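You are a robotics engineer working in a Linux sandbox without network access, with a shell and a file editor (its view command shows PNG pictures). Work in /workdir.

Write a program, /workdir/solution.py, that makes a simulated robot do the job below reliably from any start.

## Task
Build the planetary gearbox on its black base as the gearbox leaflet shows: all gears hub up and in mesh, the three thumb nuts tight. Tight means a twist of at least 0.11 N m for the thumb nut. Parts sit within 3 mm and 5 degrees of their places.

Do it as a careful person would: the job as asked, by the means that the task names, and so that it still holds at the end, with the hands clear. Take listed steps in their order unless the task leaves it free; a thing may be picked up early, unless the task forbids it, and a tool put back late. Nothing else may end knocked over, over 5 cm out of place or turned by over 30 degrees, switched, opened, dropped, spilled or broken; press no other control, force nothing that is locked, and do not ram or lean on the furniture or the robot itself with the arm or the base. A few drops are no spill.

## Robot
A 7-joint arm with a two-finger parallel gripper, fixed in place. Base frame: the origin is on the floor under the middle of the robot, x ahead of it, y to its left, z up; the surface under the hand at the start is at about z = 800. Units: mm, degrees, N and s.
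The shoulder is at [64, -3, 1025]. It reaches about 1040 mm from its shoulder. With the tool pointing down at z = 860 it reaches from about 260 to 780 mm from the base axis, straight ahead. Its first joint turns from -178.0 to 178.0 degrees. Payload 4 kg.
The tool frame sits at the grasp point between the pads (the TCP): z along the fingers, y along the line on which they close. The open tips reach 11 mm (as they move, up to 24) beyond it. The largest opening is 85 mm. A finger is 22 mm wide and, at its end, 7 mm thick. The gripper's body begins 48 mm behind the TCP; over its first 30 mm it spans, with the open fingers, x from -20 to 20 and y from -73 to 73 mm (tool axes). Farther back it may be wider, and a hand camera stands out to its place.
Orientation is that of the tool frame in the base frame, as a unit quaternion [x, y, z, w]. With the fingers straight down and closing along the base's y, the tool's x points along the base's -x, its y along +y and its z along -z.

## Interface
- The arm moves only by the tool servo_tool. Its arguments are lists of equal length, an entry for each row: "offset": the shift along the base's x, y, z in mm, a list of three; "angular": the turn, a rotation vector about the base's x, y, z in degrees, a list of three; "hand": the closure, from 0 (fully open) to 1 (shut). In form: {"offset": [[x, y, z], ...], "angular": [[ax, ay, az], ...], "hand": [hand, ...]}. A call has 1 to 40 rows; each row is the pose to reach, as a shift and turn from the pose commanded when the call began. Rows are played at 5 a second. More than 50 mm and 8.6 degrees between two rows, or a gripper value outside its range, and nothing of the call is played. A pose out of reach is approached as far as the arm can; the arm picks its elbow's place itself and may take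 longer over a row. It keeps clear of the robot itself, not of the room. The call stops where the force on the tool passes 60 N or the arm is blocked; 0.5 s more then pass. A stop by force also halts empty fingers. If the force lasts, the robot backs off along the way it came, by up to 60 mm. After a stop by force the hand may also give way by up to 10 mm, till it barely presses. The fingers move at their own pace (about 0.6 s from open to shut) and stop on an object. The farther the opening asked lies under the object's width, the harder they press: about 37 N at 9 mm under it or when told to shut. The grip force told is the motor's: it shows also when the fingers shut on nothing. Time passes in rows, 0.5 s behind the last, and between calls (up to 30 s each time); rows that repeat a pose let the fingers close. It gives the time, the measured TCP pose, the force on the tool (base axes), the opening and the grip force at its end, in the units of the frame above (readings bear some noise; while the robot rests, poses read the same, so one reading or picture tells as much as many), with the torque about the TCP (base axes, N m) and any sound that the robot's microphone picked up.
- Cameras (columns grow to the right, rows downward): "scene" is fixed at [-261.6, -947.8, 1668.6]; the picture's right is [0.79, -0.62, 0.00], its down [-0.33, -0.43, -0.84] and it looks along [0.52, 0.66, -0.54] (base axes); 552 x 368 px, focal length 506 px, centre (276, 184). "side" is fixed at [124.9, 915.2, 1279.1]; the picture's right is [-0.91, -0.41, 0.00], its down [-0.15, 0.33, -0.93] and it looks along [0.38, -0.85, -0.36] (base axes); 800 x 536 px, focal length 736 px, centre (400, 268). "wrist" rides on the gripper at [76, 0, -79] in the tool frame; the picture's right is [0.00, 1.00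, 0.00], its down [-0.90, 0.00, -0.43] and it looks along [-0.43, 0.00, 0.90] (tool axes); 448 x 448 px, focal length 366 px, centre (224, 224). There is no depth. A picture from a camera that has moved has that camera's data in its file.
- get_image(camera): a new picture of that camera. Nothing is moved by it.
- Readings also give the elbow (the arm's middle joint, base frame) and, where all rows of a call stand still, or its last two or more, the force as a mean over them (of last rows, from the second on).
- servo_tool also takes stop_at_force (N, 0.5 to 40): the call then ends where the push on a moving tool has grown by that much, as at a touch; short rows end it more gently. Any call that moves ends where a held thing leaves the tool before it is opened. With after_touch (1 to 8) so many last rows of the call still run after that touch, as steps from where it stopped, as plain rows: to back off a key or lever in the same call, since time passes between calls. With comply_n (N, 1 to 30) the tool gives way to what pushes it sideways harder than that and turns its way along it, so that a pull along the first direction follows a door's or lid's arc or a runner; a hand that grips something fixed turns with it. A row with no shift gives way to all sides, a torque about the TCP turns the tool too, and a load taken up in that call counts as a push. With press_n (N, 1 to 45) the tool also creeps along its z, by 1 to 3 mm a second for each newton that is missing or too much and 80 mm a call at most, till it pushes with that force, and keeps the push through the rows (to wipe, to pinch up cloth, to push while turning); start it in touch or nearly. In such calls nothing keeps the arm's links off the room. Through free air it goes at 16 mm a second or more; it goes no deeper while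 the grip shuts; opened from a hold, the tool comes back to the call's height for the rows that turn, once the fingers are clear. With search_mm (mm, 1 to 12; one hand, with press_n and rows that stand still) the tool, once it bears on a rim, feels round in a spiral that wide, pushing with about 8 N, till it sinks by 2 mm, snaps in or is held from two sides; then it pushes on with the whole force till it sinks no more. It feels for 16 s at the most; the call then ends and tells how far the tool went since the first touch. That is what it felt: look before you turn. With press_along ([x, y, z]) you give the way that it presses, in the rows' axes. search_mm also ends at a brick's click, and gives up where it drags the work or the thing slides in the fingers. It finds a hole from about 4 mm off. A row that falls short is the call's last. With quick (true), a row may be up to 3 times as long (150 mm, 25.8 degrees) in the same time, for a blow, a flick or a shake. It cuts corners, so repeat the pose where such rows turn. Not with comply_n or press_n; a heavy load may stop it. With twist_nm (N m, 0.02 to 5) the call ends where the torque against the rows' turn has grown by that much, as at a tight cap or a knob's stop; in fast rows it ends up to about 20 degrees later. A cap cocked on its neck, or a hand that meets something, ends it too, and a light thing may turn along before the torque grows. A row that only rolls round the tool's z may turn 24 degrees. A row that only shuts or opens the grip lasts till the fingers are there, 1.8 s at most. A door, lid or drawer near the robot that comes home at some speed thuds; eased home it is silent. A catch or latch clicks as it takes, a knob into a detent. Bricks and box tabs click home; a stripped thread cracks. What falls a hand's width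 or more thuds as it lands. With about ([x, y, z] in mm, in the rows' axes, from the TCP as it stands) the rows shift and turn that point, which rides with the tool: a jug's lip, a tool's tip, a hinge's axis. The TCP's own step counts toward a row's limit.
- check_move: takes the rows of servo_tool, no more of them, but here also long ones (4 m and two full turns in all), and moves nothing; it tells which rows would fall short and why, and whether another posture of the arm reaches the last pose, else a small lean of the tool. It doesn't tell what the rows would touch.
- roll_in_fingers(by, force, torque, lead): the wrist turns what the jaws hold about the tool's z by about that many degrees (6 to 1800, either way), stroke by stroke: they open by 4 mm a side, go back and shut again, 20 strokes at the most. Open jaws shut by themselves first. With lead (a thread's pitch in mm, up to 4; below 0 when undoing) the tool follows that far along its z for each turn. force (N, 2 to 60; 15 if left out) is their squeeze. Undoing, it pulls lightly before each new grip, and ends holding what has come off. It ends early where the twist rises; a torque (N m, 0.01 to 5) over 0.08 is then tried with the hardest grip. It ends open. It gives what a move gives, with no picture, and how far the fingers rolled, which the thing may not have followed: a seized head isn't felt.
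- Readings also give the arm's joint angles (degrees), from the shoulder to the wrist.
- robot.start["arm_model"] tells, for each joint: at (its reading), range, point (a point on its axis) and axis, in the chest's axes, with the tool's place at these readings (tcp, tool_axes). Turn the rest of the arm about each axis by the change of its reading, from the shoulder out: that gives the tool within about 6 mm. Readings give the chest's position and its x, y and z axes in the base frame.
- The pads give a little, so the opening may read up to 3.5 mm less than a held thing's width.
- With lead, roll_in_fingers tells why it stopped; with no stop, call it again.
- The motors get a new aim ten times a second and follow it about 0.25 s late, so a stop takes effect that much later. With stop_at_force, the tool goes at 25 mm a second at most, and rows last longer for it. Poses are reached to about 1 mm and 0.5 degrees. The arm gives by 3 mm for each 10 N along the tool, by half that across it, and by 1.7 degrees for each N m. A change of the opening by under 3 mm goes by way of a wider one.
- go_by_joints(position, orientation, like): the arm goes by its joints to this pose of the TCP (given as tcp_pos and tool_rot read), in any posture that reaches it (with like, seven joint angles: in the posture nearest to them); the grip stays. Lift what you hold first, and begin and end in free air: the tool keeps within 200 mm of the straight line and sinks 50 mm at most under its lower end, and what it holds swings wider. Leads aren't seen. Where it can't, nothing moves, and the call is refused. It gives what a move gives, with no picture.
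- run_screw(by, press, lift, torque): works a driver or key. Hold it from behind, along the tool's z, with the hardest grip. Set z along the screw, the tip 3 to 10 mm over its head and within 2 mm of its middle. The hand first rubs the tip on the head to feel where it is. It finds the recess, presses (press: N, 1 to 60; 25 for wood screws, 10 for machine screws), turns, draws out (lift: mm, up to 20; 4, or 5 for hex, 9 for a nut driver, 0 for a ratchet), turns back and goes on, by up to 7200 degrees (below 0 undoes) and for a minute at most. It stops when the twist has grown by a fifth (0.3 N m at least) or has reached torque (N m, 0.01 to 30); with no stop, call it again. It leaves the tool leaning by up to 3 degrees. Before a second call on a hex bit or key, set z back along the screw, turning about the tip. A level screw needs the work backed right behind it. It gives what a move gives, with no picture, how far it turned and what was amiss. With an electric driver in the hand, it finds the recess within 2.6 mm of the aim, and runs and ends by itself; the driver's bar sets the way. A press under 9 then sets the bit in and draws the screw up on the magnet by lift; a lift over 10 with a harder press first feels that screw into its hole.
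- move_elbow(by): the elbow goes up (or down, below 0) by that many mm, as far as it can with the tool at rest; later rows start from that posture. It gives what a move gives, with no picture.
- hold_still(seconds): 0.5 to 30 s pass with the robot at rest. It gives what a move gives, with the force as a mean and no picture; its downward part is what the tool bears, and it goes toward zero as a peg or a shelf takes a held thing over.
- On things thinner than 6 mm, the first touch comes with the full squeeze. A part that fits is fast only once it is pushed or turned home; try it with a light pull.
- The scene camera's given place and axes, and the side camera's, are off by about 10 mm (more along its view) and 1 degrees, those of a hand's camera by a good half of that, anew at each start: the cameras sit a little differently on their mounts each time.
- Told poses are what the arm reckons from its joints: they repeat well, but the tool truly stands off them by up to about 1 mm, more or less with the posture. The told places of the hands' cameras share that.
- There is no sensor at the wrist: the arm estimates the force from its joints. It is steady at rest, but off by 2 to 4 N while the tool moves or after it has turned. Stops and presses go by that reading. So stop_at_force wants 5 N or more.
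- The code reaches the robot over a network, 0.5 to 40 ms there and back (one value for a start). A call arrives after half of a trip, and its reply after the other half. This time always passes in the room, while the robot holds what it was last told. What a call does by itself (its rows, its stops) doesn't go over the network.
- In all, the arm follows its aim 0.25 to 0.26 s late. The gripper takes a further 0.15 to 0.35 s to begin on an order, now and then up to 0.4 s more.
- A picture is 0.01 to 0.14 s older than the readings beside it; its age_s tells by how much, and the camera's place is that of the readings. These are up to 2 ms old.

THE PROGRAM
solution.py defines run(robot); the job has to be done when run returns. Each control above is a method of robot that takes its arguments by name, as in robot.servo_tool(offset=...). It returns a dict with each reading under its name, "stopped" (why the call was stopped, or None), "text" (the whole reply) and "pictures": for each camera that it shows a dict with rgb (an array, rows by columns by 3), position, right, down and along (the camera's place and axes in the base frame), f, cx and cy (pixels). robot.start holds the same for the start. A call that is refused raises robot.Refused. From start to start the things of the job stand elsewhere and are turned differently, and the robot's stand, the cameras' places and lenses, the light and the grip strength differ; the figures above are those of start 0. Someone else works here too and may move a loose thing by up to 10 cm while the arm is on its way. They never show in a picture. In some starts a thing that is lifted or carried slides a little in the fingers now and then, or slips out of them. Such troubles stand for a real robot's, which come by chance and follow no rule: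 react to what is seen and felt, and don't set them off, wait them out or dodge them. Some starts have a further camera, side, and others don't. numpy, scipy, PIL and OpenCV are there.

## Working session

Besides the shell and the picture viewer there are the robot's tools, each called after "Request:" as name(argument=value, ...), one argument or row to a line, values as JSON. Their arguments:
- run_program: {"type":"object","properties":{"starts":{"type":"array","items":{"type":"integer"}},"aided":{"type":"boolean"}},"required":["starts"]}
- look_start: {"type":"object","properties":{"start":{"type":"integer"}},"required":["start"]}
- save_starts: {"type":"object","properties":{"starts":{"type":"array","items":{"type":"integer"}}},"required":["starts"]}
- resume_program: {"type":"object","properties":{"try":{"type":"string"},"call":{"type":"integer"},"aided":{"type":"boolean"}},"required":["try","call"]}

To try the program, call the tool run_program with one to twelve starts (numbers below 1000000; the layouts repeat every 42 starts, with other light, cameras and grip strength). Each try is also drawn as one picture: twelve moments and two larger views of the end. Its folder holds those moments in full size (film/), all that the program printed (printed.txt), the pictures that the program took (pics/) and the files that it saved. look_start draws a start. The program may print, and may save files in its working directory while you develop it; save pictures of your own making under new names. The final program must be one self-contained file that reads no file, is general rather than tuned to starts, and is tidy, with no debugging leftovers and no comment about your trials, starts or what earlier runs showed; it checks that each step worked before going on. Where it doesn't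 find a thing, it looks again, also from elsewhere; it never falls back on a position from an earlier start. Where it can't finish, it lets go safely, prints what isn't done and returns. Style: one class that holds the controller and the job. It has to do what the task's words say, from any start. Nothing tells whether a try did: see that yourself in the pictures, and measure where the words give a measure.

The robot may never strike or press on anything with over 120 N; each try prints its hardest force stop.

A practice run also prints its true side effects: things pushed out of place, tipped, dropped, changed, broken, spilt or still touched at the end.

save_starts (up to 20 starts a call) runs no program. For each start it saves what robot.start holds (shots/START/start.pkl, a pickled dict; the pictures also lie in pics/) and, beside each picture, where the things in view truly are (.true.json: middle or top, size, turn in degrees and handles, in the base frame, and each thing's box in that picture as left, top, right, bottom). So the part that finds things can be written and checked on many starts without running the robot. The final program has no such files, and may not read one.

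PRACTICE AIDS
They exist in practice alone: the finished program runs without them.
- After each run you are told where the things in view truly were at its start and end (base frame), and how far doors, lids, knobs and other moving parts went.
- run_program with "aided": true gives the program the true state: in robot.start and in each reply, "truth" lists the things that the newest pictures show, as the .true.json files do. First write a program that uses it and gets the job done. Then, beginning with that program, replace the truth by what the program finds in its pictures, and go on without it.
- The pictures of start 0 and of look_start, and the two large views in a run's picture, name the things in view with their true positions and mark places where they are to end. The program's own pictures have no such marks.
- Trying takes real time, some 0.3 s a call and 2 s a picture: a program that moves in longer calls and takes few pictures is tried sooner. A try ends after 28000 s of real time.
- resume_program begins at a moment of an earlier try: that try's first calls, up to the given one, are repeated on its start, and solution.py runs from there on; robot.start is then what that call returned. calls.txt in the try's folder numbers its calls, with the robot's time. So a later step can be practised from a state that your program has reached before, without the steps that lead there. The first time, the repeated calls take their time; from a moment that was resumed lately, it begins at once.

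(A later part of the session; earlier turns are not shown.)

```bash
cd /workdir/runs; sed -n '/#489 /,/#500 /p' 012_start26/log.txt | cut -c1-330; echo; sed -n '/#563 /,/#577 /p' 012_start26/log.txt | cut -c1-330; echo;  sed -n '/#859 /,/#864 /p' 012_start26/log.txt | cut -c1-330; grep -n "60 N\|passed" 012_start26/log.txt | cut -c1-400
```

```text
   #489 818.1 servo 4r [ 0.  0. 30.] [-0.  0.  0.]  -> [545.3, -315.3, 865.9] F[-0.2, -0.1, -1.0] T[0.13, 0.11, -0.12] w22.0/28.2 q[-36, 46, -6, 72, 4, 62, 10]  {'stops so far': '1, the hardest at 60 N'}
@489 v143 PICK True thumb nut [ 545.22 -315.22  814.96] pitch 0.00 roll 13.34 gap 11 w 22.00 28.20
   #490 820.7 servo 10r [ -9.11 173.32  96.62] [-0.2 -0.5 -5.9]  -> [535.9, -141.6, 962.7] F[-0.9, 0.3, 1.0] T[0.09, -0.08, -0.03] w22.0/27.6 q[-20, 29, -5, 84, 3, 67, -11]  {'stops so far': '1, the hardest at 60 N'}
@491 v144 CHECK_GRIP thumb nut [-0.16  0.24  0.  ] [0.   0.1  0.08] 0.89
   #492 821.7 servo 2r [ 0.25  0.15 -6.  ] [-0.  0.  0.]  -> [536.0, -141.7, 955.9] F[-1.0, 0.9, 0.9] T[0.07, -0.08, 0.09] w22.0/27.3 q[-20, 30, -5, 84, 3, 66, -11]  {'stops so far': '1, the hardest at 60 N'}
   #493 826.0 servo 19r [-0.53 -0.67  6.  ] [ -0.1   0.1 109.2]  -> [535.6, -143.0, 962.2] F[1.6, 0.2, -1.4] T[0.09, 0.27, 0.22] w22.0/28.0 q[-36, 33, -32, 82, 18, 70, 86]  {'stops so far': '1, the hardest at 60 N'}
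   #494 827.0 move_ {'by': 400} -> [535.6, -143.0, 962.2] F[1.2, 0.8, -1.4] T[-0.01, 0.32, 0.24] w22.0/28.2 q[-33, 32, -26, 82, 14, 69, 89]  {'out of reach, approached as far as the arm can': 'row 1', 'stops so far': '1, the hardest at 60 N'}
   #495 828.8 go_by {'position': [535.8323056511894, -142.43201684137642, 962.6296270601225], 'orientation': [0.7458414907538782, 0.666113230194125, 0.0027695011261929937, -0.0024423541703456416], 'like': [-17.07357035556374, 29.35894186571547, 0.0, 82.96380329484626, -0.45514758197100735, 67.76023828335279, 100.7857285059927]} 
   #496 833.1 servo 19r [  0.     0.   -27.27] [ 0.  0. -0.] {'stop_at_force': 9} -> [535.9, -143.0, 940.3] F[-0.5, -0.2, 1.7] T[0.07, -0.07, 0.01] w22.0/27.9 q[-18, 31, -2, 85, 1, 64, 100] stopped in row 19: TOUCH {'stops so far': '1, the hardest at 60 N'}
@496 v144 LOWER -0.23
   #497 837.9 servo 20r [0.96 0.42 0.  ] [   0.   -0. -160.] {'press_n': 4} -> [536.7, -131.1, 939.0] F[-3.3, 12.3, 3.3] T[0.46, -0.1, 0.25] w22.0/27.4 q[6, 33, 35, 86, -21, 67, -42]  {'stops so far': '1, the hardest at 60 N'}
   #498 839.7 servo 7r [0. 0. 5.] [0. 0. 0.] {'stop_at_force': 7} -> [536.7, -131.8, 939.1] F[0.3, 0.7, -0.6] T[-0.11, 0.13, 0.06] w22.0/27.6 q[6, 33, 35, 86, -21, 67, -42] stopped in row 7: TOUCH {'stops so far': '1, the hardest at 60 N'}
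@498 v144 START_THREAD True
   #499 841.0 servo 3r [0. 0. 0.] [0. 0. 0.]  -> [536.7, -131.9, 939.2] F[0.0, 0.4, -0.3] T[-0.05, 0.06, 0.01] w25.5/0.1 q[6, 33, 35, 86, -21, 67, -42]  {'stops so far': '1, the hardest at 60 N'}
   #500 842.6 servo 5r [ 0.14 -0.6  48.  ] [0. 0. 0.]  -> [536.8, -132.9, 987.4] F[-0.1, 1.0, -1.7] T[-0.04, -0.19, -0.11] w26.0/0.2 q[6, 31, 36, 81, -19, 75, -44]  {'stops so far': '1, the hardest at 60 N'}

   #563 922.0 servo 4r [ 0.  0. 30.] [-0.  0.  0.]  -> [425.8, -63.0, 858.2] F[-1.6, 0.1, -1.3] T[0.11, -0.44, -0.29] w21.6/27.8 q[-20, 25, -14, 116, 9, 40, -64]  {'stops so far': '1, the hardest at 60 N'}
@563 v171 PICK True thumb nut [426.37 -63.37 807.09] pitch 0.00 roll -55.57 gap 11 w 21.60 27.80
   #564 924.3 servo 9r [110.19 -78.48 104.47] [ 0.3  0.2 35.7]  -> [536.6, -141.8, 962.2] F[-1.4, 0.2, 0.8] T[-0.01, -0.45, -0.07] w21.6/27.5 q[-30, 32, -22, 82, 12, 69, -22]  {'stops so far': '1, the hardest at 60 N'}
   #565 925.6 move_ {'by': 400} -> [536.6, -141.7, 962.4] F[-1.3, -0.1, 0.7] T[0.03, -0.45, -0.08] w21.6/28.0 q[-22, 30, -8, 82, 4, 68, -16]  {'out of reach, approached as far as the arm can': 'row 1', 'stops so far': '1, the hardest at 60 N'}
   #566 926.7 go_by {'position': [536.5584474140588, -141.84680151584416, 962.60367112896], 'orientation': [0.9673013726480421, -0.25361273833419823, -0.0028432718268410102, -0.0007411026661225261], 'like': [-16.774467956115902, 29.598208644908578, 0.0, 82.55845935390904, -0.08035863298133437, 68.17573276997041, -12.574906929990
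@567 v172 CHECK_GRIP thumb nut [-0.05 -0.3   0.  ] [0.   0.44 0.  ] 0.88
   #568 927.6 servo 2r [-0.1  -0.29 -6.  ] [-0. -0.  0.]  -> [536.7, -142.4, 956.8] F[-0.4, -0.9, 1.0] T[0.23, -0.11, -0.04] w21.6/27.9 q[-17, 30, 0, 83, 0, 67, -13]  {'stops so far': '1, the hardest at 60 N'}
   #569 932.0 servo 19r [-0.29  0.07  6.  ] [ -0.2   0.5 112.8]  -> [535.8, -141.8, 962.4] F[1.4, 0.1, -1.3] T[-0.08, 0.12, -0.2] w21.6/28.3 q[-32, 32, -27, 83, 16, 69, 87]  {'stops so far': '1, the hardest at 60 N'}
   #570 933.1 move_ {'by': 400} -> [535.9, -141.8, 962.4] F[1.4, 0.4, -1.0] T[-0.1, 0.03, -0.13] w21.6/28.3 q[-27, 30, -17, 83, 10, 68, 92]  {'out of reach, approached as far as the arm can': 'row 1', 'stops so far': '1, the hardest at 60 N'}
   #571 934.5 go_by {'position': [536.170159835964, -142.06517484656948, 962.605914074034], 'orientation': [0.7467307477203374, 0.665091857028242, -0.0050417403427019825, 0.004537948662905998], 'like': [-16.285600212256245, 29.245737802499928, 0.0, 83.16419326992767, 0.8234687124526654, 67.46438630358512, 99.35543963901257]} -> 
   #572 938.3 servo 18r [  0.   0. -27.] [-0.  0. -0.] {'stop_at_force': 9} -> [536.5, -142.0, 944.3] F[0.2, -0.1, -0.3] T[0.23, 0.13, 0.13] w21.6/28.1 q[-18, 30, -2, 85, 2, 64, 98] stopped in row 16: TOUCH {'stops so far': '1, the hardest at 60 N'}
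   #573 940.0 servo 7r [ 0.   0.  -8.8] [-0.  0. -0.] {'stop_at_force': 9} -> [536.8, -142.1, 944.3] F[0.1, -0.4, -0.2] T[-0.02, 0.05, -0.06] w21.6/28.0 q[-18, 30, -2, 85, 2, 64, 98] stopped in row 6: TOUCH {'stops so far': '1, the hardest at 60 N'}
@573 v172 LOWER 3.80
   #574 944.7 servo 20r [ 0.43 -0.41  0.  ] [  -0.    0. -160.] {'press_n': 4} -> [538.3, -141.2, 943.3] F[0.9, 2.5, 3.2] T[-0.24, -0.44, -0.18] w21.6/27.8 q[4, 33, 35, 86, -21, 68, -42]  {'stops so far': '1, the hardest at 60 N'}
   #575 946.6 servo 7r [0. 0. 5.] [-0. -0.  0.] {'stop_at_force': 7} -> [536.5, -142.6, 946.4] F[0.4, -0.1, -0.1] T[0.07, 0.08, 0.11] w21.6/27.6 q[4, 33, 35, 85, -20, 68, -42]  {'stops so far': '1, the hardest at 60 N'}
@575 v172 START_THREAD True
   #576 948.1 servo 3r [0. 0. 0.] [-0. -0.  0.]  -> [536.5, -142.5, 946.6] F[0.4, -0.1, 0.3] T[0.09, 0.07, 0.09] w25.5/0.1 q[4, 33, 35, 85, -20, 68, -42]  {'stops so far': '1, the hardest at 60 N'}
   #577 949.6 servo 5r [-0.21 -0.57 48.  ] [-0. -0.  0.]  -> [536.1, -143.3, 994.4] F[0.5, -1.6, -0.8] T[0.27, 0.26, 0.0] w25.5/0.0 q[4, 30, 36, 80, -18, 76, -44]  {'stops so far': '1, the hardest at 60 N'}

   #859 1359.8 servo 3r [0. 0. 0.] [0. 0. 0.]  -> [532.4, -311.8, 896.5] F[4.4, 0.6, -5.5] T[-0.22, 0.97, 0.21] w27.5/0.1 q[-32, 36, 4, 86, -3, 48, -118]  {'stops so far': '1, the hardest at 60 N'}
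   #860 1364.6 servo 21r [-51.19   9.83 -35.77] [-72.7  -7.  100.1]  -> [481.1, -301.6, 861.0] F[2.5, -0.2, 0.8] T[0.32, 0.3, -0.02] w27.5/0.0 q[-59, 44, -7, 138, 34, -59, -11]  {'stops so far': '1, the hardest at 60 N'}
   #861 1370.8 go_by {'position': [481.2804328159119, -301.8104086456988, 861.1353643330581], 'orientation': [0.827333870580591, -0.2548932952094248, 0.5005430341133129, -0.002178450838956452], 'like': [-53.823204950152174, 43.558270590929794, 0.0, 138.66373850906493, -143.77613074766603, 61.857471001359514, 164.12737073492778]}
@862 v272 PICK False thumb nut [ 538.71 -316.97  818.98] pitch 30.00 roll 2.44 gap 6 w 27.90 0.30
@862 v272 EMPTY_HAND None
   #863 1372.2 servo 2r [0.   0.   3.83] [ 0. -0.  0.]  -> [356.0, -238.6, 832.6] F[-1.4, 0.9, 9.4] T[-0.11, 0.17, 0.01] w28.8/0.8 q[-30, 22, 12, 137, -74, 6, 77]  {'stops so far': '2, the hardest at 60 N'}
   #864 1375.0 servo 3r [0. 0. 0.] [ 0. -0.  0.]  -> [355.8, -238.6, 832.9] F[1.6, 0.1, -0.3] T[0.12, 0.33, -0.18] w85.1/0.2 q[-30, 22, 13, 137, -73, 6, 76]  {'stops so far': '2, the hardest at 60 N'}
418:   #427 712.3 go_by {'position': [579.4424766477778, -445.5230986778061, 846.5568896580123], 'orientation': [0.8584845308024923, -0.07402898314193561, 0.5055919393890042, 0.04359828956118739], 'like': [-57.746811158614655, 52.766631981668816, 0.0, 101.36379562907052, -115.96118591307638, 46.202140552801154, 153.32902968431554]} -> [473.5, -393.8, 823.5] F[-1.2, -1.4, 4.8] T[0.47, -0.22, 0.01] 
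421:   #429 714.0 servo 3r [ 0.    0.   21.63] [-0. -0.  0.]  -> [473.2, -394.0, 843.2] F[-0.6, -1.7, 2.0] T[0.54, -0.33, 0.04] w36.7/2.5 q[-52, 36, 0, 107, -51, 19, 103]  {'stops so far': '1, the hardest at 60 N'}
422:   #430 715.7 servo 3r [0. 0. 0.] [-0. -0.  0.]  -> [473.2, -393.9, 843.2] F[-0.4, -1.7, 2.0] T[0.52, -0.26, 0.05] w85.1/0.0 q[-52, 36, 0, 107, -51, 19, 103]  {'stops so far': '1, the hardest at 60 N'}
423:   #431 718.5 servo 11r [146.62 -50.47  38.83] [-10.   24.8  43.4]  -> [619.7, -444.2, 881.3] F[0.4, -0.6, -0.4] T[0.35, -0.33, -0.15] w85.1/0.0 q[-33, 58, 17, 44, -16, 70, 97]  {'stops so far': '1, the hardest at 60 N'}
424:   #432 720.1 go_by {'position': [620.1229048725374, -444.27073792970737, 883.9619469477665], 'orientation': [0.8966562749732655, 0.4340638214101375, 0.03797566362012828, 0.07844725913954445], 'like': [-38.53892220236609, 57.143215200293504, 0.0, 44.66910066219276, -0.04709719178322452, 68.19298592020539, 90.2176714592829]} -> [619.4, -444.4, 883.8] F[0.3, -0.9, -0.8] T[0.29, -0.45, -0.11] w85
425:   #434 725.5 servo 24r [-5.07  9.98 -3.38] [  32.2  -32.1 -143.2]  -> [614.8, -434.1, 879.7] F[1.2, -0.5, -1.9] T[0.2, -0.01, 0.0] w85.1/0.0 q[-23, 48, 28, 75, -34, 39, -37]  {'stops so far': '1, the hardest at 60 N'}
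426:   #435 726.6 move_ {'by': 400} -> [614.9, -434.1, 879.6] F[1.2, -1.0, -1.8] T[0.23, -0.08, 0.04] w85.1/0.1 q[-26, 47, 24, 75, -29, 38, -40]  {'out of reach, approached as far as the arm can': 'row 1', 'stops so far': '1, the hardest at 60 N'}
427:   #436 728.7 go_by {'position': [615.0570831866548, -434.2936432854514, 880.5860676658851], 'orientation': [-0.6383347512587534, 0.7387033496971234, -0.21258373081507073, 0.0406726428256212], 'like': [-38.10398071592227, 45.79665176370315, 0.0, 74.18479872872932, 0.1667511624504111, 35.021876774406145, -60.348361287690594]} -> [614.8, -434.0, 880.2] F[1.7, -1.5, -1.8] T[0.41, 0.03, 0.04] w85.
430:   #438 735.0 servo 3r [0. 0. 0.] [ 0. -0.  0.]  -> [614.9, -434.1, 880.2] F[1.4, -1.4, -2.1] T[0.38, -0.03, 0.03] w32.8/0.1 q[-38, 46, 1, 75, -2, 34, -59]  {'stops so far': '1, the hardest at 60 N'}
431:   #439 738.6 servo 15r [-32.03  -0.51 -33.51] [-52.7  -7.2  60.6]  -> [582.6, -434.5, 847.3] F[0.6, -0.6, 2.1] T[0.41, 0.04, 0.03] w32.8/0.0 q[-63, 52, -17, 109, 33, -36, 0]  {'stops so far': '1, the hardest at 60 N'}
432:   #441 739.5 servo 2r [11.41 -4.94 -6.99] [ 0. -0.  0.]  -> [594.4, -440.2, 839.6] F[0.3, -1.1, 2.0] T[0.31, -0.08, 0.06] w32.8/0.2 q[-62, 53, -17, 106, 33, -35, 0]  {'stops so far': '1, the hardest at 60 N'}
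433:   #442 741.7 servo 8r [ 27.45 -10.72 -16.95] [-0.  0.  0.] {'stop_at_force': 10} -> [621.8, -450.5, 822.3] F[-0.6, 0.2, -0.3] T[0.17, -0.01, 0.03] w32.8/0.0 q[-60, 57, -17, 101, 32, -33, 0]  {'stops so far': '1, the hardest at 60 N'}
434:   #443 743.2 servo 3r [0. 0. 0.] [-0.  0.  0.]  -> [621.8, -450.4, 822.4] F[-0.7, 0.3, -0.2] T[0.2, -0.05, 0.0] w22.0/27.4 q[-60, 57, -17, 101, 32, -33, 0]  {'stops so far': '1, the hardest at 60 N'}
436:   #445 744.6 servo 4r [ 0.  0. 30.] [-0.  0.  0.]  -> [621.7, -450.5, 853.1] F[0.0, 0.1, -1.1] T[0.2, 0.03, -0.01] w22.0/27.7 q[-60, 53, -18, 101, 33, -30, -2]  {'stops so far': '1, the hardest at 60 N'}
438:   #446 748.7 servo 18r [-62.82 142.28   2.85] [-1.4 91.5 35.6]  -> [559.2, -308.0, 855.5] F[-0.7, 2.0, -3.6] T[-0.28, 0.34, 0.24] w22.0/27.5 q[-24, 66, -10, 39, 28, 99, 41]  {'stops so far': '1, the hardest at 60 N'}
440:   #448 750.1 servo 4r [ -0.75  -0.43 -13.5 ] [-0.6 -0.3 -1.2] {'stop_at_force': 10} -> [558.1, -308.9, 842.2] F[-0.8, -0.1, -0.2] T[-0.06, -0.2, -0.11] w22.0/27.2 q[-24, 66, -10, 40, 28, 97, 39]  {'stops so far': '1, the hardest at 60 N'}
441:   #449 752.6 servo 10r [  0.     0.   -10.73] [-0.  0. -0.] {'stop_at_force': 9} -> [558.2, -308.7, 834.5] F[-0.6, 0.4, 5.2] T[0.0, 0.15, 0.06] w22.0/27.9 q[-24, 67, -9, 40, 28, 96, 39]  {'stops so far': '1, the hardest at 60 N'}
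443:   #450 754.5 servo 3r [0. 0. 0.] [-0.  0. -0.]  -> [558.1, -308.7, 834.6] F[0.3, -0.1, 0.4] T[-0.04, 0.0, 0.04] w31.9/0.1 q[-24, 67, -9, 40, 28, 96, 39]  {'stops so far': '1, the hardest at 60 N'}
444:   #451 756.0 servo 5r [21.78  9.12 41.79] [-0.  0. -0.]  -> [579.4, -299.3, 873.0] F[0.5, 0.0, 1.2] T[0.11, -0.06, 0.1] w31.9/0.1 q[-22, 68, -9, 29, 28, 106, 42]  {'stops so far': '1, the hardest at 60 N'}
446:   #452 758.2 servo 3r [0. 0. 0.] [-0.  0. -0.]  -> [579.4, -299.3, 872.9] F[0.4, 0.0, 1.5] T[0.14, -0.06, 0.08] w85.1/0.0 q[-22, 69, -9, 29, 28, 106, 42]  {'stops so far': '1, the hardest at 60 N'}
447:   #453 760.2 servo 7r [-32.78 -14.46  24.13] [ 15.3 -22.7   3.5]  -> [547.4, -314.1, 897.8] F[-0.1, -0.4, 0.9] T[0.12, 0.09, -0.05] w85.1/0.1 q[-42, 49, -21, 61, 16, 77, 50]  {'stops so far': '1, the hardest at 60 N'}
448:   #454 761.3 move_ {'by': 400} -> [547.3, -313.9, 897.5] F[0.5, -1.1, 1.0] T[0.17, 0.1, -0.1] w85.1/0.1 q[-38, 48, -11, 62, 8, 76, 55]  {'out of reach, approached as far as the arm can': 'row 1', 'stops so far': '1, the hardest at 60 N'}
449:   #455 762.5 go_by {'position': [547.3168606887782, -313.9583905777667, 897.6760540697203], 'orientation': [0.9713989838536513, 0.2334124315754553, -0.030031768609218072, -0.031634535374011924], 'like': [-32.92366466911751, 47.399771473220746, 0.0, 61.84093360972223, -0.010449720711454034, 75.76336550541644, 59.95199283910701]} -> [547.2, -313.9, 897.4] F[0.5, -1.0, 1.2] T[0.05, 0.06, 0.03] w
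450:   #457 764.9 servo 9r [-34.88  19.16  -9.86] [-20.4 -21.7  29.9]  -> [512.6, -295.1, 887.5] F[0.6, -2.1, 1.4] T[0.41, -0.18, 0.2] w85.1/0.1 q[-38, 28, -7, 109, 10, 18, 81]  {'stops so far': '1, the hardest at 60 N'}
453:   #459 769.1 servo 3r [0. 0. 0.] [-0.  0.  0.]  -> [512.7, -295.1, 887.4] F[0.7, -2.3, 1.5] T[0.44, -0.12, 0.18] w33.2/0.1 q[-38, 28, -7, 109, 10, 18, 81]  {'stops so far': '1, the hardest at 60 N'}
454:   #460 772.3 servo 13r [-23.35 -38.11 -29.25] [ 53.2 -30.3 -21.4]  -> [488.5, -333.5, 858.4] F[1.4, -1.9, 1.8] T[0.35, 0.44, 0.33] w33.2/0.0 q[-101, 68, -60, 103, -10, 24, 98]  {'stops so far': '1, the hardest at 60 N'}
455:   #461 775.3 move_ {'by': 400} -> [489.2, -332.9, 858.4] F[1.7, -2.8, 2.8] T[0.07, 0.44, 0.48] w33.2/0.0 q[-77, 50, -15, 104, -70, 50, 145]  {'out of reach, approached as far as the arm can': 'row 1', 'stops so far': '1, the hardest at 60 N'}
456:   #462 776.6 go_by {'position': [489.07707984705263, -332.9060102507246, 858.5754859110585], 'orientation': [0.8643968085026564, 0.14861968579424578, 0.4733977762510473, -0.08139343883511008], 'like': [-66.55227175146372, 48.30413362098646, 0.0, 104.4851956697411, -76.94573058583183, 59.65124814064055, 148.07370854602232]} -> [489.2, -332.9, 858.2] F[1.2, -1.9, 2.8] T[0.15, 0.34, 0.4] w33.2/0
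457:   #464 777.6 servo 2r [12.45  1.19 -7.59] [ 0.  -0.   2.9]  -> [501.4, -331.3, 850.3] F[1.2, -2.2, 2.1] T[0.26, 0.25, 0.5] w33.2/0.1 q[-66, 50, -1, 101, -75, 60, 147]  {'stops so far': '1, the hardest at 60 N'}
458:   #465 779.7 servo 8r [ 26.5   10.92 -18.29] [-0. -0.  0.] {'stop_at_force': 10} -> [528.1, -320.5, 832.5] F[-0.2, -0.1, 0.1] T[-0.11, 0.05, -0.14] w33.2/0.1 q[-63, 53, -2, 101, -78, 57, 148]  {'stops so far': '1, the hardest at 60 N'}
< truncated lines 73-387 >
...ervo 7r [   5.25 -151.32    0.  ] [ -0.    0.  -16.3]  -> [560.9, -185.7, 1030.6] F[1.0, 0.7, 1.2] T[-0.15, 0.21, 0.04] w85.1/0.0 q[-2, 16, 24, 98, -11, 43, 9]  {'stops so far': '2, the hardest at 60 N'}
848:   #953 1493.3 servo 7r [   6.24 -153.96    0.  ] [  0.   -0.  -13.4]  -> [567.2, -340.8, 1031.0] F[1.3, -0.5, 0.7] T[0.26, 0.29, 0.07] w85.1/0.0 q[-17, 26, 26, 83, -18, 49, 12]  {'stops so far': '2, the hardest at 60 N'}
849:   #954 1494.1 move_ {'by': 400} -> [567.3, -340.4, 1030.8] F[0.8, -0.4, 0.4] T[0.3, 0.18, 0.07] w85.1/0.0 q[-17, 26, 26, 83, -18, 49, 12]  {'out of reach, approached as far as the arm can': 'row 1', 'stops so far': '2, the hardest at 60 N'}
850:   #955 1496.0 go_by {'position': [567.3040131443275, -339.7528932535143, 1031.2970227772162], 'orientation': [0.9324455472194161, -0.28930813156392354, 0.20671820102372002, 0.06413806862692337], 'like': [-33.789695348235696, 25.271372480743388, 0.0, 82.03167254033968, 0.3845802710613395, 47.702245358064005, -0.8785096656560942]} -> [566.7, -339.4, 1030.9] F[0.5, -0.4, 0.2] T[0.19, 0.17, 0.06]
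851:   #957 1498.0 servo 7r [   5.87 -156.3     0.  ] [  0.    0.  -10.1]  -> [573.0, -496.1, 1031.2] F[1.0, -0.7, -0.6] T[0.34, 0.09, 0.02] w85.1/0.0 q[-42, 40, 4, 56, -4, 59, 2]  {'stops so far': '2, the hardest at 60 N'}
852:   #959 1499.9 servo 7r [134.29  76.92   0.  ] [-0.  -0.  11.2]  -> [707.1, -418.9, 1030.8] F[0.7, 0.1, 0.3] T[0.09, 0.06, -0.07] w85.1/0.1 q[-32, 51, 3, 35, -2, 70, 0]  {'stops so far': '2, the hardest at 60 N'}
853:   #961 1502.1 servo 7r [ -4.88 145.62   0.  ] [-0.  -0.   9.8]  -> [702.7, -273.1, 1030.4] F[0.8, -1.2, 0.0] T[0.25, 0.16, 0.07] w85.1/0.0 q[-23, 38, 1, 61, 0, 56, 0]  {'stops so far': '2, the hardest at 60 N'}
854:   #963 1504.0 servo 7r [ -4.24 134.55   0.  ] [-0.   0.  10.7]  -> [697.9, -139.0, 1030.9] F[1.1, 0.6, -1.2] T[0.01, 0.16, -0.03] w85.1/0.0 q[-14, 31, -2, 73, 2, 51, -2]  {'stops so far': '2, the hardest at 60 N'}
855:   #965 1505.8 servo 6r [ -2.71 104.92   0.  ] [ 0.  -0.   9.2]  -> [695.6, -33.6, 1030.9] F[1.5, -0.3, 1.1] T[0.09, 0.41, 0.08] w85.1/0.2 q[-6, 29, -4, 76, 4, 50, -3]  {'stops so far': '2, the hardest at 60 N'}
856:   #967 1507.5 servo 6r [ -1.89 104.56   0.  ] [-0.   0.   9.4]  -> [693.7, 70.4, 1030.6] F[-0.1, 0.4, 0.4] T[0.03, 0.18, 0.02] w85.1/0.0 q[2, 29, -7, 76, 5, 50, -4]  {'stops so far': '2, the hardest at 60 N'}
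857:   #969 1509.5 servo 7r [ -1.12 133.21   0.  ] [ 0.  -0.  11.5]  -> [692.3, 203.6, 1031.0] F[1.2, 0.5, 0.3] T[-0.04, 0.28, -0.06] w85.1/0.0 q[12, 33, -11, 70, 9, 52, -6]  {'stops so far': '2, the hardest at 60 N'}
858:   #971 1511.5 servo 7r [  0.07 143.65   0.  ] [-0.  0. 11.]  -> [692.4, 347.5, 1030.8] F[0.2, 0.2, -0.5] T[0.0, 0.22, 0.09] w85.1/0.1 q[24, 42, -12, 54, 11, 60, -6]  {'stops so far': '2, the hardest at 60 N'}
860:   #973 1522.6 servo 26r [-287.97 -861.46    0.  ] [ -0.   0. -85.]  -> [404.4, -513.8, 1031.1] F[1.0, -0.2, -0.8] T[0.12, 0.14, 0.14] w85.1/0.0 q[-45, 27, 17, 81, -11, 49, 8]  {'stops so far': '2, the hardest at 60 N'}
861:   #975 1524.6 servo 7r [ -6.23 157.56   0.  ] [-0.  -0.   9.5]  -> [398.3, -356.8, 1031.1] F[1.4, -0.1, -0.4] T[0.16, 0.2, 0.05] w85.1/0.0 q[-34, 10, 15, 104, -4, 41, 3]  {'stops so far': '2, the hardest at 60 N'}
862:   #977 1526.5 servo 7r [ -8.07 154.63   0.  ] [-0.   0.  14.8]  -> [390.4, -202.1, 1031.0] F[0.7, 0.0, -0.2] T[0.07, 0.21, -0.19] w85.1/0.0 q[-24, -4, 7, 119, 3, 40, -4]  {'stops so far': '2, the hardest at 60 N'}
863:   #979 1528.5 servo 7r [ -8.31 149.29   0.  ] [-0.  0. 22.]  -> [382.1, -52.9, 1030.9] F[0.7, -0.8, -0.3] T[0.31, 0.11, 0.02] w85.1/0.1 q[-13, -13, -3, 126, -1, 42, 0]  {'stops so far': '2, the hardest at 60 N'}
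864:   #981 1530.5 servo 7r [ -3.75 145.3    0.  ] [-0.  -0.  25.5]  -> [377.9, 92.9, 1031.0] F[0.6, 0.2, -0.1] T[0.1, 0.18, 0.18] w85.1/0.1 q[-1, -12, -14, 125, -5, 42, 5]  {'stops so far': '2, the hardest at 60 N'}
865:   #983 1532.4 servo 7r [  1.64 148.06   0.  ] [-0.  -0.  20.9]  -> [379.6, 240.8, 1031.2] F[1.0, -0.6, -1.2] T[0.23, 0.3, 0.11] w85.1/0.0 q[9, -2, -27, 117, -1, 40, 0]  {'stops so far': '2, the hardest at 60 N'}
866:   #984 1534.5 go_by {'position': [380.00071330792986, 240.7527647888787, 1031.2970227772162], 'orientation': [0.9286603487228672, 0.30123719927699427, 0.205879042719991, -0.06678267926921726], 'like': [37.15652798482869, -2.0356353709158808, 0.0, 117.1584626482635, 0.7953720273290976, 39.8885910898513, -1.7076071658736254]} -> [379.7, 240.8, 1031.3] F[0.7, -0.4, -1.2] T[0.19, 0.26, 0.14] w85.
867:   #986 1536.4 servo 7r [124.23  81.33   0.  ] [-0.  -0.  -0.7]  -> [504.4, 321.6, 1030.7] F[0.7, 0.4, -0.6] T[0.15, 0.19, 0.07] w85.1/0.0 q[31, 18, -6, 94, 4, 43, -4]  {'stops so far': '2, the hardest at 60 N'}
868:   #988 1538.4 servo 7r [  -1.18 -151.5     0.  ] [ -0.   0. -15.]  -> [502.9, 170.5, 1030.6] F[0.9, 0.3, 0.0] T[0.03, 0.5, -0.01] w85.1/0.1 q[21, 8, -1, 107, 1, 40, -2]  {'stops so far': '2, the hardest at 60 N'}
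869:   #990 1540.3 servo 7r [   1.4  -149.22    0.  ] [ -0.    0.  -18.4]  -> [504.0, 20.5, 1031.1] F[0.3, 0.0, 0.3] T[0.17, 0.03, 0.08] w85.1/0.1 q[10, 4, 8, 111, -1, 40, 1]  {'stops so far': '2, the hardest at 60 N'}
870:   #992 1542.3 servo 7r [   4.86 -149.69    0.  ] [ -0.   -0.  -18.6]  -> [509.0, -128.5, 1030.8] F[0.0, 0.5, 1.8] T[0.17, 0.17, 0.03] w85.1/0.1 q[-2, 7, 16, 108, -3, 40, 3]  {'stops so far': '2, the hardest at 60 N'}
871:   #994 1544.3 servo 7r [   6.67 -152.65    0.  ] [ -0.   -0.  -15.6]  -> [515.9, -281.2, 1031.0] F[0.8, -0.2, 0.9] T[0.21, 0.22, -0.12] w85.1/0.1 q[-15, 16, 22, 97, -10, 43, 9]  {'stops so far': '2, the hardest at 60 N'}
872:   #996 1546.3 servo 7r [   6.44 -155.64    0.  ] [  0.   -0.  -11.6]  -> [521.9, -437.0, 1030.8] F[1.2, 0.0, -0.5] T[0.06, 0.18, 0.03] w85.1/0.0 q[-28, 30, 26, 77, -18, 51, 12]  {'stops so far': '2, the hardest at 60 N'}
873:   #997 1547.7 move_ {'by': 400} -> [522.0, -436.8, 1031.2] F[1.0, 0.2, -0.1] T[0.14, 0.21, 0.0] w85.1/0.0 q[-40, 28, 6, 77, -4, 50, 2]  {'out of reach, approached as far as the arm can': 'row 1', 'stops so far': '2, the hardest at 60 N'}
874:   #998 1548.7 go_by {'position': [522.427316011806, -436.6235949631019, 1031.2970227772162], 'orientation': [0.9052270449999045, -0.36567456914456903, 0.20068400435651923, 0.08106810024360768], 'like': [-43.3422946256708, 28.65447086219818, 0.0, 76.51137008663457, 0.35283314154854417, 49.83914372461243, -0.8163867187182176]} -> [522.0, -436.9, 1031.0] F[1.3, 0.3, 0.1] T[0.24, 0.24, -0.11] w85
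875:   #1000 1550.6 servo 7r [   5.45 -157.56    0.  ] [ 0.   0.  -8.3]  -> [527.7, -594.2, 1030.9] F[1.0, 0.0, -0.4] T[0.16, 0.12, -0.09] w85.1/0.1 q[-50, 48, 4, 42, -4, 66, 1]  {'stops so far': '2, the hardest at 60 N'}
876:   #1002 1552.6 servo 7r [133.78  77.65   0.  ] [ 0.   0.  11.2]  -> [661.4, -516.0, 1031.3] F[-0.2, -0.4, -0.1] T[0.28, -0.06, 0.06] w85.1/0.0 q[-40, 57, 4, 22, -3, 76, 0]  {'stops so far': '2, the hardest at 60 N'}
877:   #1004 1554.6 servo 7r [ -5.01 146.6    0.  ] [ 0.  -0.   8.8]  -> [656.2, -369.8, 1030.8] F[0.5, 0.5, 1.7] T[0.19, 0.01, -0.03] w85.1/0.0 q[-31, 38, 2, 60, -1, 57, 0]  {'stops so far': '2, the hardest at 60 N'}
878:   #1006 1556.6 servo 7r [ -4.83 135.39   0.  ] [ 0.   0.  10.1]  -> [651.7, -233.9, 1030.9] F[0.7, 0.2, -0.7] T[0.13, -0.09, -0.03] w85.1/0.1 q[-23, 29, -3, 77, 2, 50, -2]  {'stops so far': '2, the hardest at 60 N'}
879:   #1008 1558.3 servo 6r [ -3.51 105.3    0.  ] [0.  0.  9.2]  -> [648.0, -129.0, 1030.7] F[0.9, -0.7, 0.9] T[0.16, 0.31, 0.04] w85.1/0.1 q[-16, 24, -5, 84, 4, 47, -4]  {'stops so far': '2, the hardest at 60 N'}
880:   #1010 1560.1 servo 6r [ -2.84 104.5    0.  ] [-0.  0. 10.]  -> [645.7, -24.6, 1031.5] F[0.7, 0.8, 0.9] T[0.04, 0.26, -0.01] w85.1/0.0 q[-8, 23, -8, 87, 6, 46, -5]  {'stops so far': '2, the hardest at 60 N'}
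881:   #1012 1562.1 servo 7r [ -2.2 132.5   0. ] [ 0.  -0.  12.9]  -> [643.4, 107.9, 1031.2] F[0.3, 0.6, 0.2] T[-0.15, -0.02, 0.05] w85.1/0.1 q[2, 24, -12, 85, 8, 47, -7]  {'stops so far': '2, the hardest at 60 N'}
882:   #1014 1564.0 servo 7r [ -0.58 142.48   0.  ] [-0.   0.  12.8]  -> [642.8, 250.2, 1030.6] F[-0.3, -0.6, -0.3] T[0.31, 0.04, 0.12] w85.1/0.0 q[14, 30, -15, 76, 11, 50, -8]  {'stops so far': '2, the hardest at 60 N'}
885:   #1016 1572.6 servo 13r [  -7.46 -335.37  -16.4 ] [  1.8  30.8 -60.7]  -> [635.2, -85.0, 1014.8] F[0.5, -0.1, -0.9] T[0.08, 0.3, 0.11] w85.1/0.1 q[-9, 44, 0, 46, 0, 94, -31]  {'stops so far': '2, the hardest at 60 N'}
886:   #1018 1576.6 servo 17r [-46.63   3.87  -9.13] [-19.2 -20.8  89.5]  -> [588.4, -81.4, 1005.8] F[1.5, -0.5, -0.2] T[0.25, 0.07, 0.11] w85.1/0.1 q[-25, 19, -22, 99, 12, 39, 49]  {'stops so far': '2, the hardest at 60 N'}
887:   #1020 1582.3 servo 24r [25.32 -7.37  8.25] [  50.1   -4.5 -151.2]  -> [614.0, -88.6, 1013.8] F[2.5, 1.2, -3.7] T[-0.17, 0.6, 0.23] w85.1/0.2 q[0, 27, 14, 78, -8, 63, -93]  {'stops so far': '2, the hardest at 60 N'}
888:   #1021 1583.8 servo 5r [ 3.3  -0.96  1.08] [  4.1   1.1 -20.4]  -> [617.1, -89.0, 1015.2] F[4.0, 0.7, -4.7] T[0.21, 0.88, 0.34] w85.1/0.2 q[2, 30, 19, 75, -11, 67, -112]  {'stops so far': '2, the hardest at 60 N'}
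890:   #1023 1587.8 servo 15r [-179.18 -350.84   16.2 ] [-32.4   8.9  74.9]  -> [437.8, -440.9, 1031.0] F[1.2, 0.5, 0.0] T[0.1, 0.18, -0.08] w85.1/0.0 q[-44, 21, 8, 88, -4, 46, 3]  {'stops so far': '2, the hardest at 60 N'}
891:   #1025 1589.8 servo 7r [ -6.94 156.16   0.  ] [ 0.  -0.  11.7]  -> [431.5, -284.2, 1031.1] F[1.5, 1.2, 0.9] T[0.12, 0.44, 0.0] w85.1/0.0 q[-34, 7, 4, 108, 0, 40, -1]  {'stops so far': '2, the hardest at 60 N'}
892:   #1027 1591.7 servo 7r [ -7.97 152.41   0.  ] [-0.   0.  17.3]  -> [422.8, -131.7, 1031.0] F[1.4, -0.7, 0.8] T[0.18, 0.25, -0.31] w85.1/0.1 q[-25, -4, -5, 119, 1, 40, -2]  {'stops so far': '2, the hardest at 60 N'}
893:   #1029 1593.7 servo 7r [ -6.09 147.81   0.  ] [ 0.   0.  22.4]  -> [416.8, 16.7, 1030.6] F[1.0, 0.0, -0.4] T[0.29, 0.05, 0.01] w85.1/0.1 q[-18, -8, -18, 122, -4, 41, 3]  {'stops so far': '2, the hardest at 60 N'}
894:   #1031 1595.7 servo 7r [ -1.11 147.03   0.  ] [ 0.  -0.  22.1]  -> [415.7, 163.1, 1031.1] F[0.5, 0.3, -1.0] T[0.21, 0.08, 0.07] w85.1/0.1 q[-6, -3, -30, 118, -2, 40, 1]  {'stops so far': '2, the hardest at 60 N'}
895:   #1032 1597.7 go_by {'position': [415.92758226909154, 162.9722491714718, 1031.2970227772162], 'orientation': [0.9557219024669821, 0.1993728634072788, 0.21187844474788636, -0.04419989969323357], 'like': [24.821113120422055, -3.2884242961738703, 0.0, 118.32501438474253, 0.8213923588244088, 39.975404160940684, -1.7644008716617687]} -> [415.7, 162.8, 1031.2] F[0.7, 0.0, -0.6] T[0.23, 0.14, 0.05]
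896:   #1034 1599.7 servo 7r [  2.16 150.72   0.  ] [-0.  -0.  16.8]  -> [418.1, 314.2, 1030.9] F[1.4, -0.6, -0.7] T[0.31, 0.38, 0.4] w85.1/0.0 q[33, 9, -10, 106, 3, 41, -4]  {'stops so far': '2, the hardest at 60 N'}
897:   #1036 1601.7 servo 7r [123.95  81.79   0.  ] [-0.   0.  -1.7]  -> [542.0, 395.6, 1030.5] F[1.6, -0.3, -0.2] T[0.19, 0.45, 0.22] w85.1/0.0 q[35, 28, -8, 79, 6, 49, -5]  {'stops so far': '2, the hardest at 60 N'}
898:   #1038 1603.6 servo 7r [  -1.39 -152.99    0.  ] [ -0.    0.  -12.7]  -> [540.6, 242.1, 1030.6] F[0.2, -0.7, 0.1] T[0.11, -0.02, 0.13] w85.1/0.0 q[23, 16, -4, 96, 3, 43, -2]  {'stops so far': '2, the hardest at 60 N'}
899:   #1040 1605.6 servo 7r [   0.23 -150.63    0.  ] [  0.  -0. -16.]  -> [540.8, 91.7, 1031.1] F[-0.1, 0.4, -0.6] T[0.02, 0.04, -0.06] w85.1/0.1 q[12, 10, 2, 104, 0, 41, 0]  {'stops so far': '2, the hardest at 60 N'}
900:   #1042 1607.6 servo 7r [   3.16 -149.83    0.  ] [ -0.    0.  -17.6]  -> [544.2, -58.3, 1031.0] F[0.5, 1.4, 0.6] T[-0.08, 0.07, -0.03] w85.1/0.0 q[1, 9, 9, 105, -2, 41, 2]  {'stops so far': '2, the hardest at 60 N'}
901:   #1044 1609.5 servo 7r [   5.66 -151.55    0.  ] [  0.    0.  -16.3]  -> [549.7, -209.6, 1030.8] F[0.4, 1.0, -0.4] T[0.06, 0.02, -0.07] w85.1/0.1 q[-11, 15, 16, 97, -7, 43, 6]  {'stops so far': '2, the hardest at 60 N'}
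902:   #1046 1611.6 servo 7r [   6.36 -154.36    0.  ] [ -0.   0. -13.]  -> [555.9, -364.4, 1031.1] F[0.9, -0.1, 0.5] T[0.21, 0.18, -0.2] w85.1/0.0 q[-23, 26, 21, 82, -14, 49, 10]  {'stops so far': '2, the hardest at 60 N'}
903:   #1048 1613.6 servo 7r [   5.8  -156.63    0.  ] [-0.   0.  -9.7]  -> [561.8, -520.8, 1031.0] F[1.1, -0.4, 0.7] T[0.34, 0.22, -0.01] w85.1/0.1 q[-37, 42, 22, 54, -18, 61, 9]  {'stops so far': '2, the hardest at 60 N'}
904:   #1049 1614.4 move_ {'by': 400} -> [561.8, -520.5, 1031.0] F[1.1, -0.2, 0.7] T[0.31, 0.17, -0.05] w85.1/0.1 q[-37, 42, 22, 54, -18, 61, 9]  {'out of reach, approached as far as the arm can': 'row 1', 'stops so far': '2, the hardest at 60 N'}
905:   #1050 1616.1 go_by {'position': [561.8579430221386, -520.5120416824956, 1031.2970227772162], 'orientation': [0.8966554617749625, -0.3862161006320865, 0.19878373010514977, 0.08562204813690223], 'like': [-46.049783070669996, 41.554298698289145, 0.0, 53.537387421149724, 0.26357483880130556, 59.91247766046304, -0.6351847360766707]} -> [561.5, -520.7, 1031.2] F[1.1, -0.2, 0.9] T[0.28, 0.21, 0.14
906:   #1052 1618.0 servo 7r [134.13  77.09   0.  ] [ 0.  -0.  11.2]  -> [695.5, -442.6, 1031.2] F[-0.5, -0.8, -0.3] T[0.25, -0.12, 0.13] w85.1/0.0 q[-35, 52, 0, 33, 1, 70, -1]  {'stops so far': '2, the hardest at 60 N'}
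907:   #1054 1620.2 servo 7r [ -4.95 145.85   0.  ] [0.  0.  9.6]  -> [691.0, -297.6, 1031.2] F[1.1, -0.5, 0.7] T[0.26, 0.21, 0.15] w85.1/0.0 q[-27, 38, -3, 61, 2, 56, -2]  {'stops so far': '2, the hardest at 60 N'}
908:   #1056 1622.1 servo 7r [ -4.42 134.73   0.  ] [ 0.  -0.  10.6]  -> [686.1, -162.8, 1031.1] F[0.1, 0.7, 1.8] T[-0.01, 0.18, 0.02] w85.1/0.1 q[-17, 30, -5, 74, 4, 51, -4]  {'stops so far': '2, the hardest at 60 N'}
909:   #1058 1623.9 servo 6r [ -2.92 104.98   0.  ] [-0.   0.   9.2]  -> [683.1, -57.8, 1031.0] F[1.4, -0.5, 0.4] T[0.41, 0.3, 0.06] w85.1/0.2 q[-10, 28, -7, 78, 6, 49, -5]  {'stops so far': '2, the hardest at 60 N'}
910:   #1060 1625.7 servo 6r [ -2.12 104.5    0.  ] [ 0.  -0.   9.6]  -> [681.5, 46.9, 1031.7] F[1.3, 0.3, -0.3] T[-0.04, 0.28, -0.01] w85.1/0.0 q[-3, 28, -12, 79, 9, 49, -7]  {'stops so far': '2, the hardest at 60 N'}
911:   #1062 1627.6 servo 7r [ -1.35 133.01   0.  ] [-0.   0.  11.9]  -> [680.3, 179.9, 1030.4] F[0.9, -0.3, 1.0] T[0.15, 0.26, 0.05] w85.1/0.0 q[8, 31, -14, 74, 11, 52, -8]  {'stops so far': '2, the hardest at 60 N'}
912:   #1064 1629.6 servo 7r [ -0.06 143.37   0.  ] [ 0.   0.  11.4]  -> [679.8, 323.1, 1030.5] F[1.5, 0.8, -0.6] T[-0.07, 0.28, 0.05] w85.1/0.1 q[20, 39, -16, 61, 14, 57, -8]  {'stops so far': '2, the hardest at 60 N'}
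914:   #1066 1638.3 servo 14r [-260.18 -323.01  108.7 ] [ -5.9  24.5 -26.5]  -> [419.9, 0.2, 1139.7] F[-0.3, 1.4, 0.2] T[-0.08, 0.03, 0.1] w85.1/0.0 q[-8, 7, -9, 82, 1, 91, -1]  {'stops so far': '2, the hardest at 60 N'}
```

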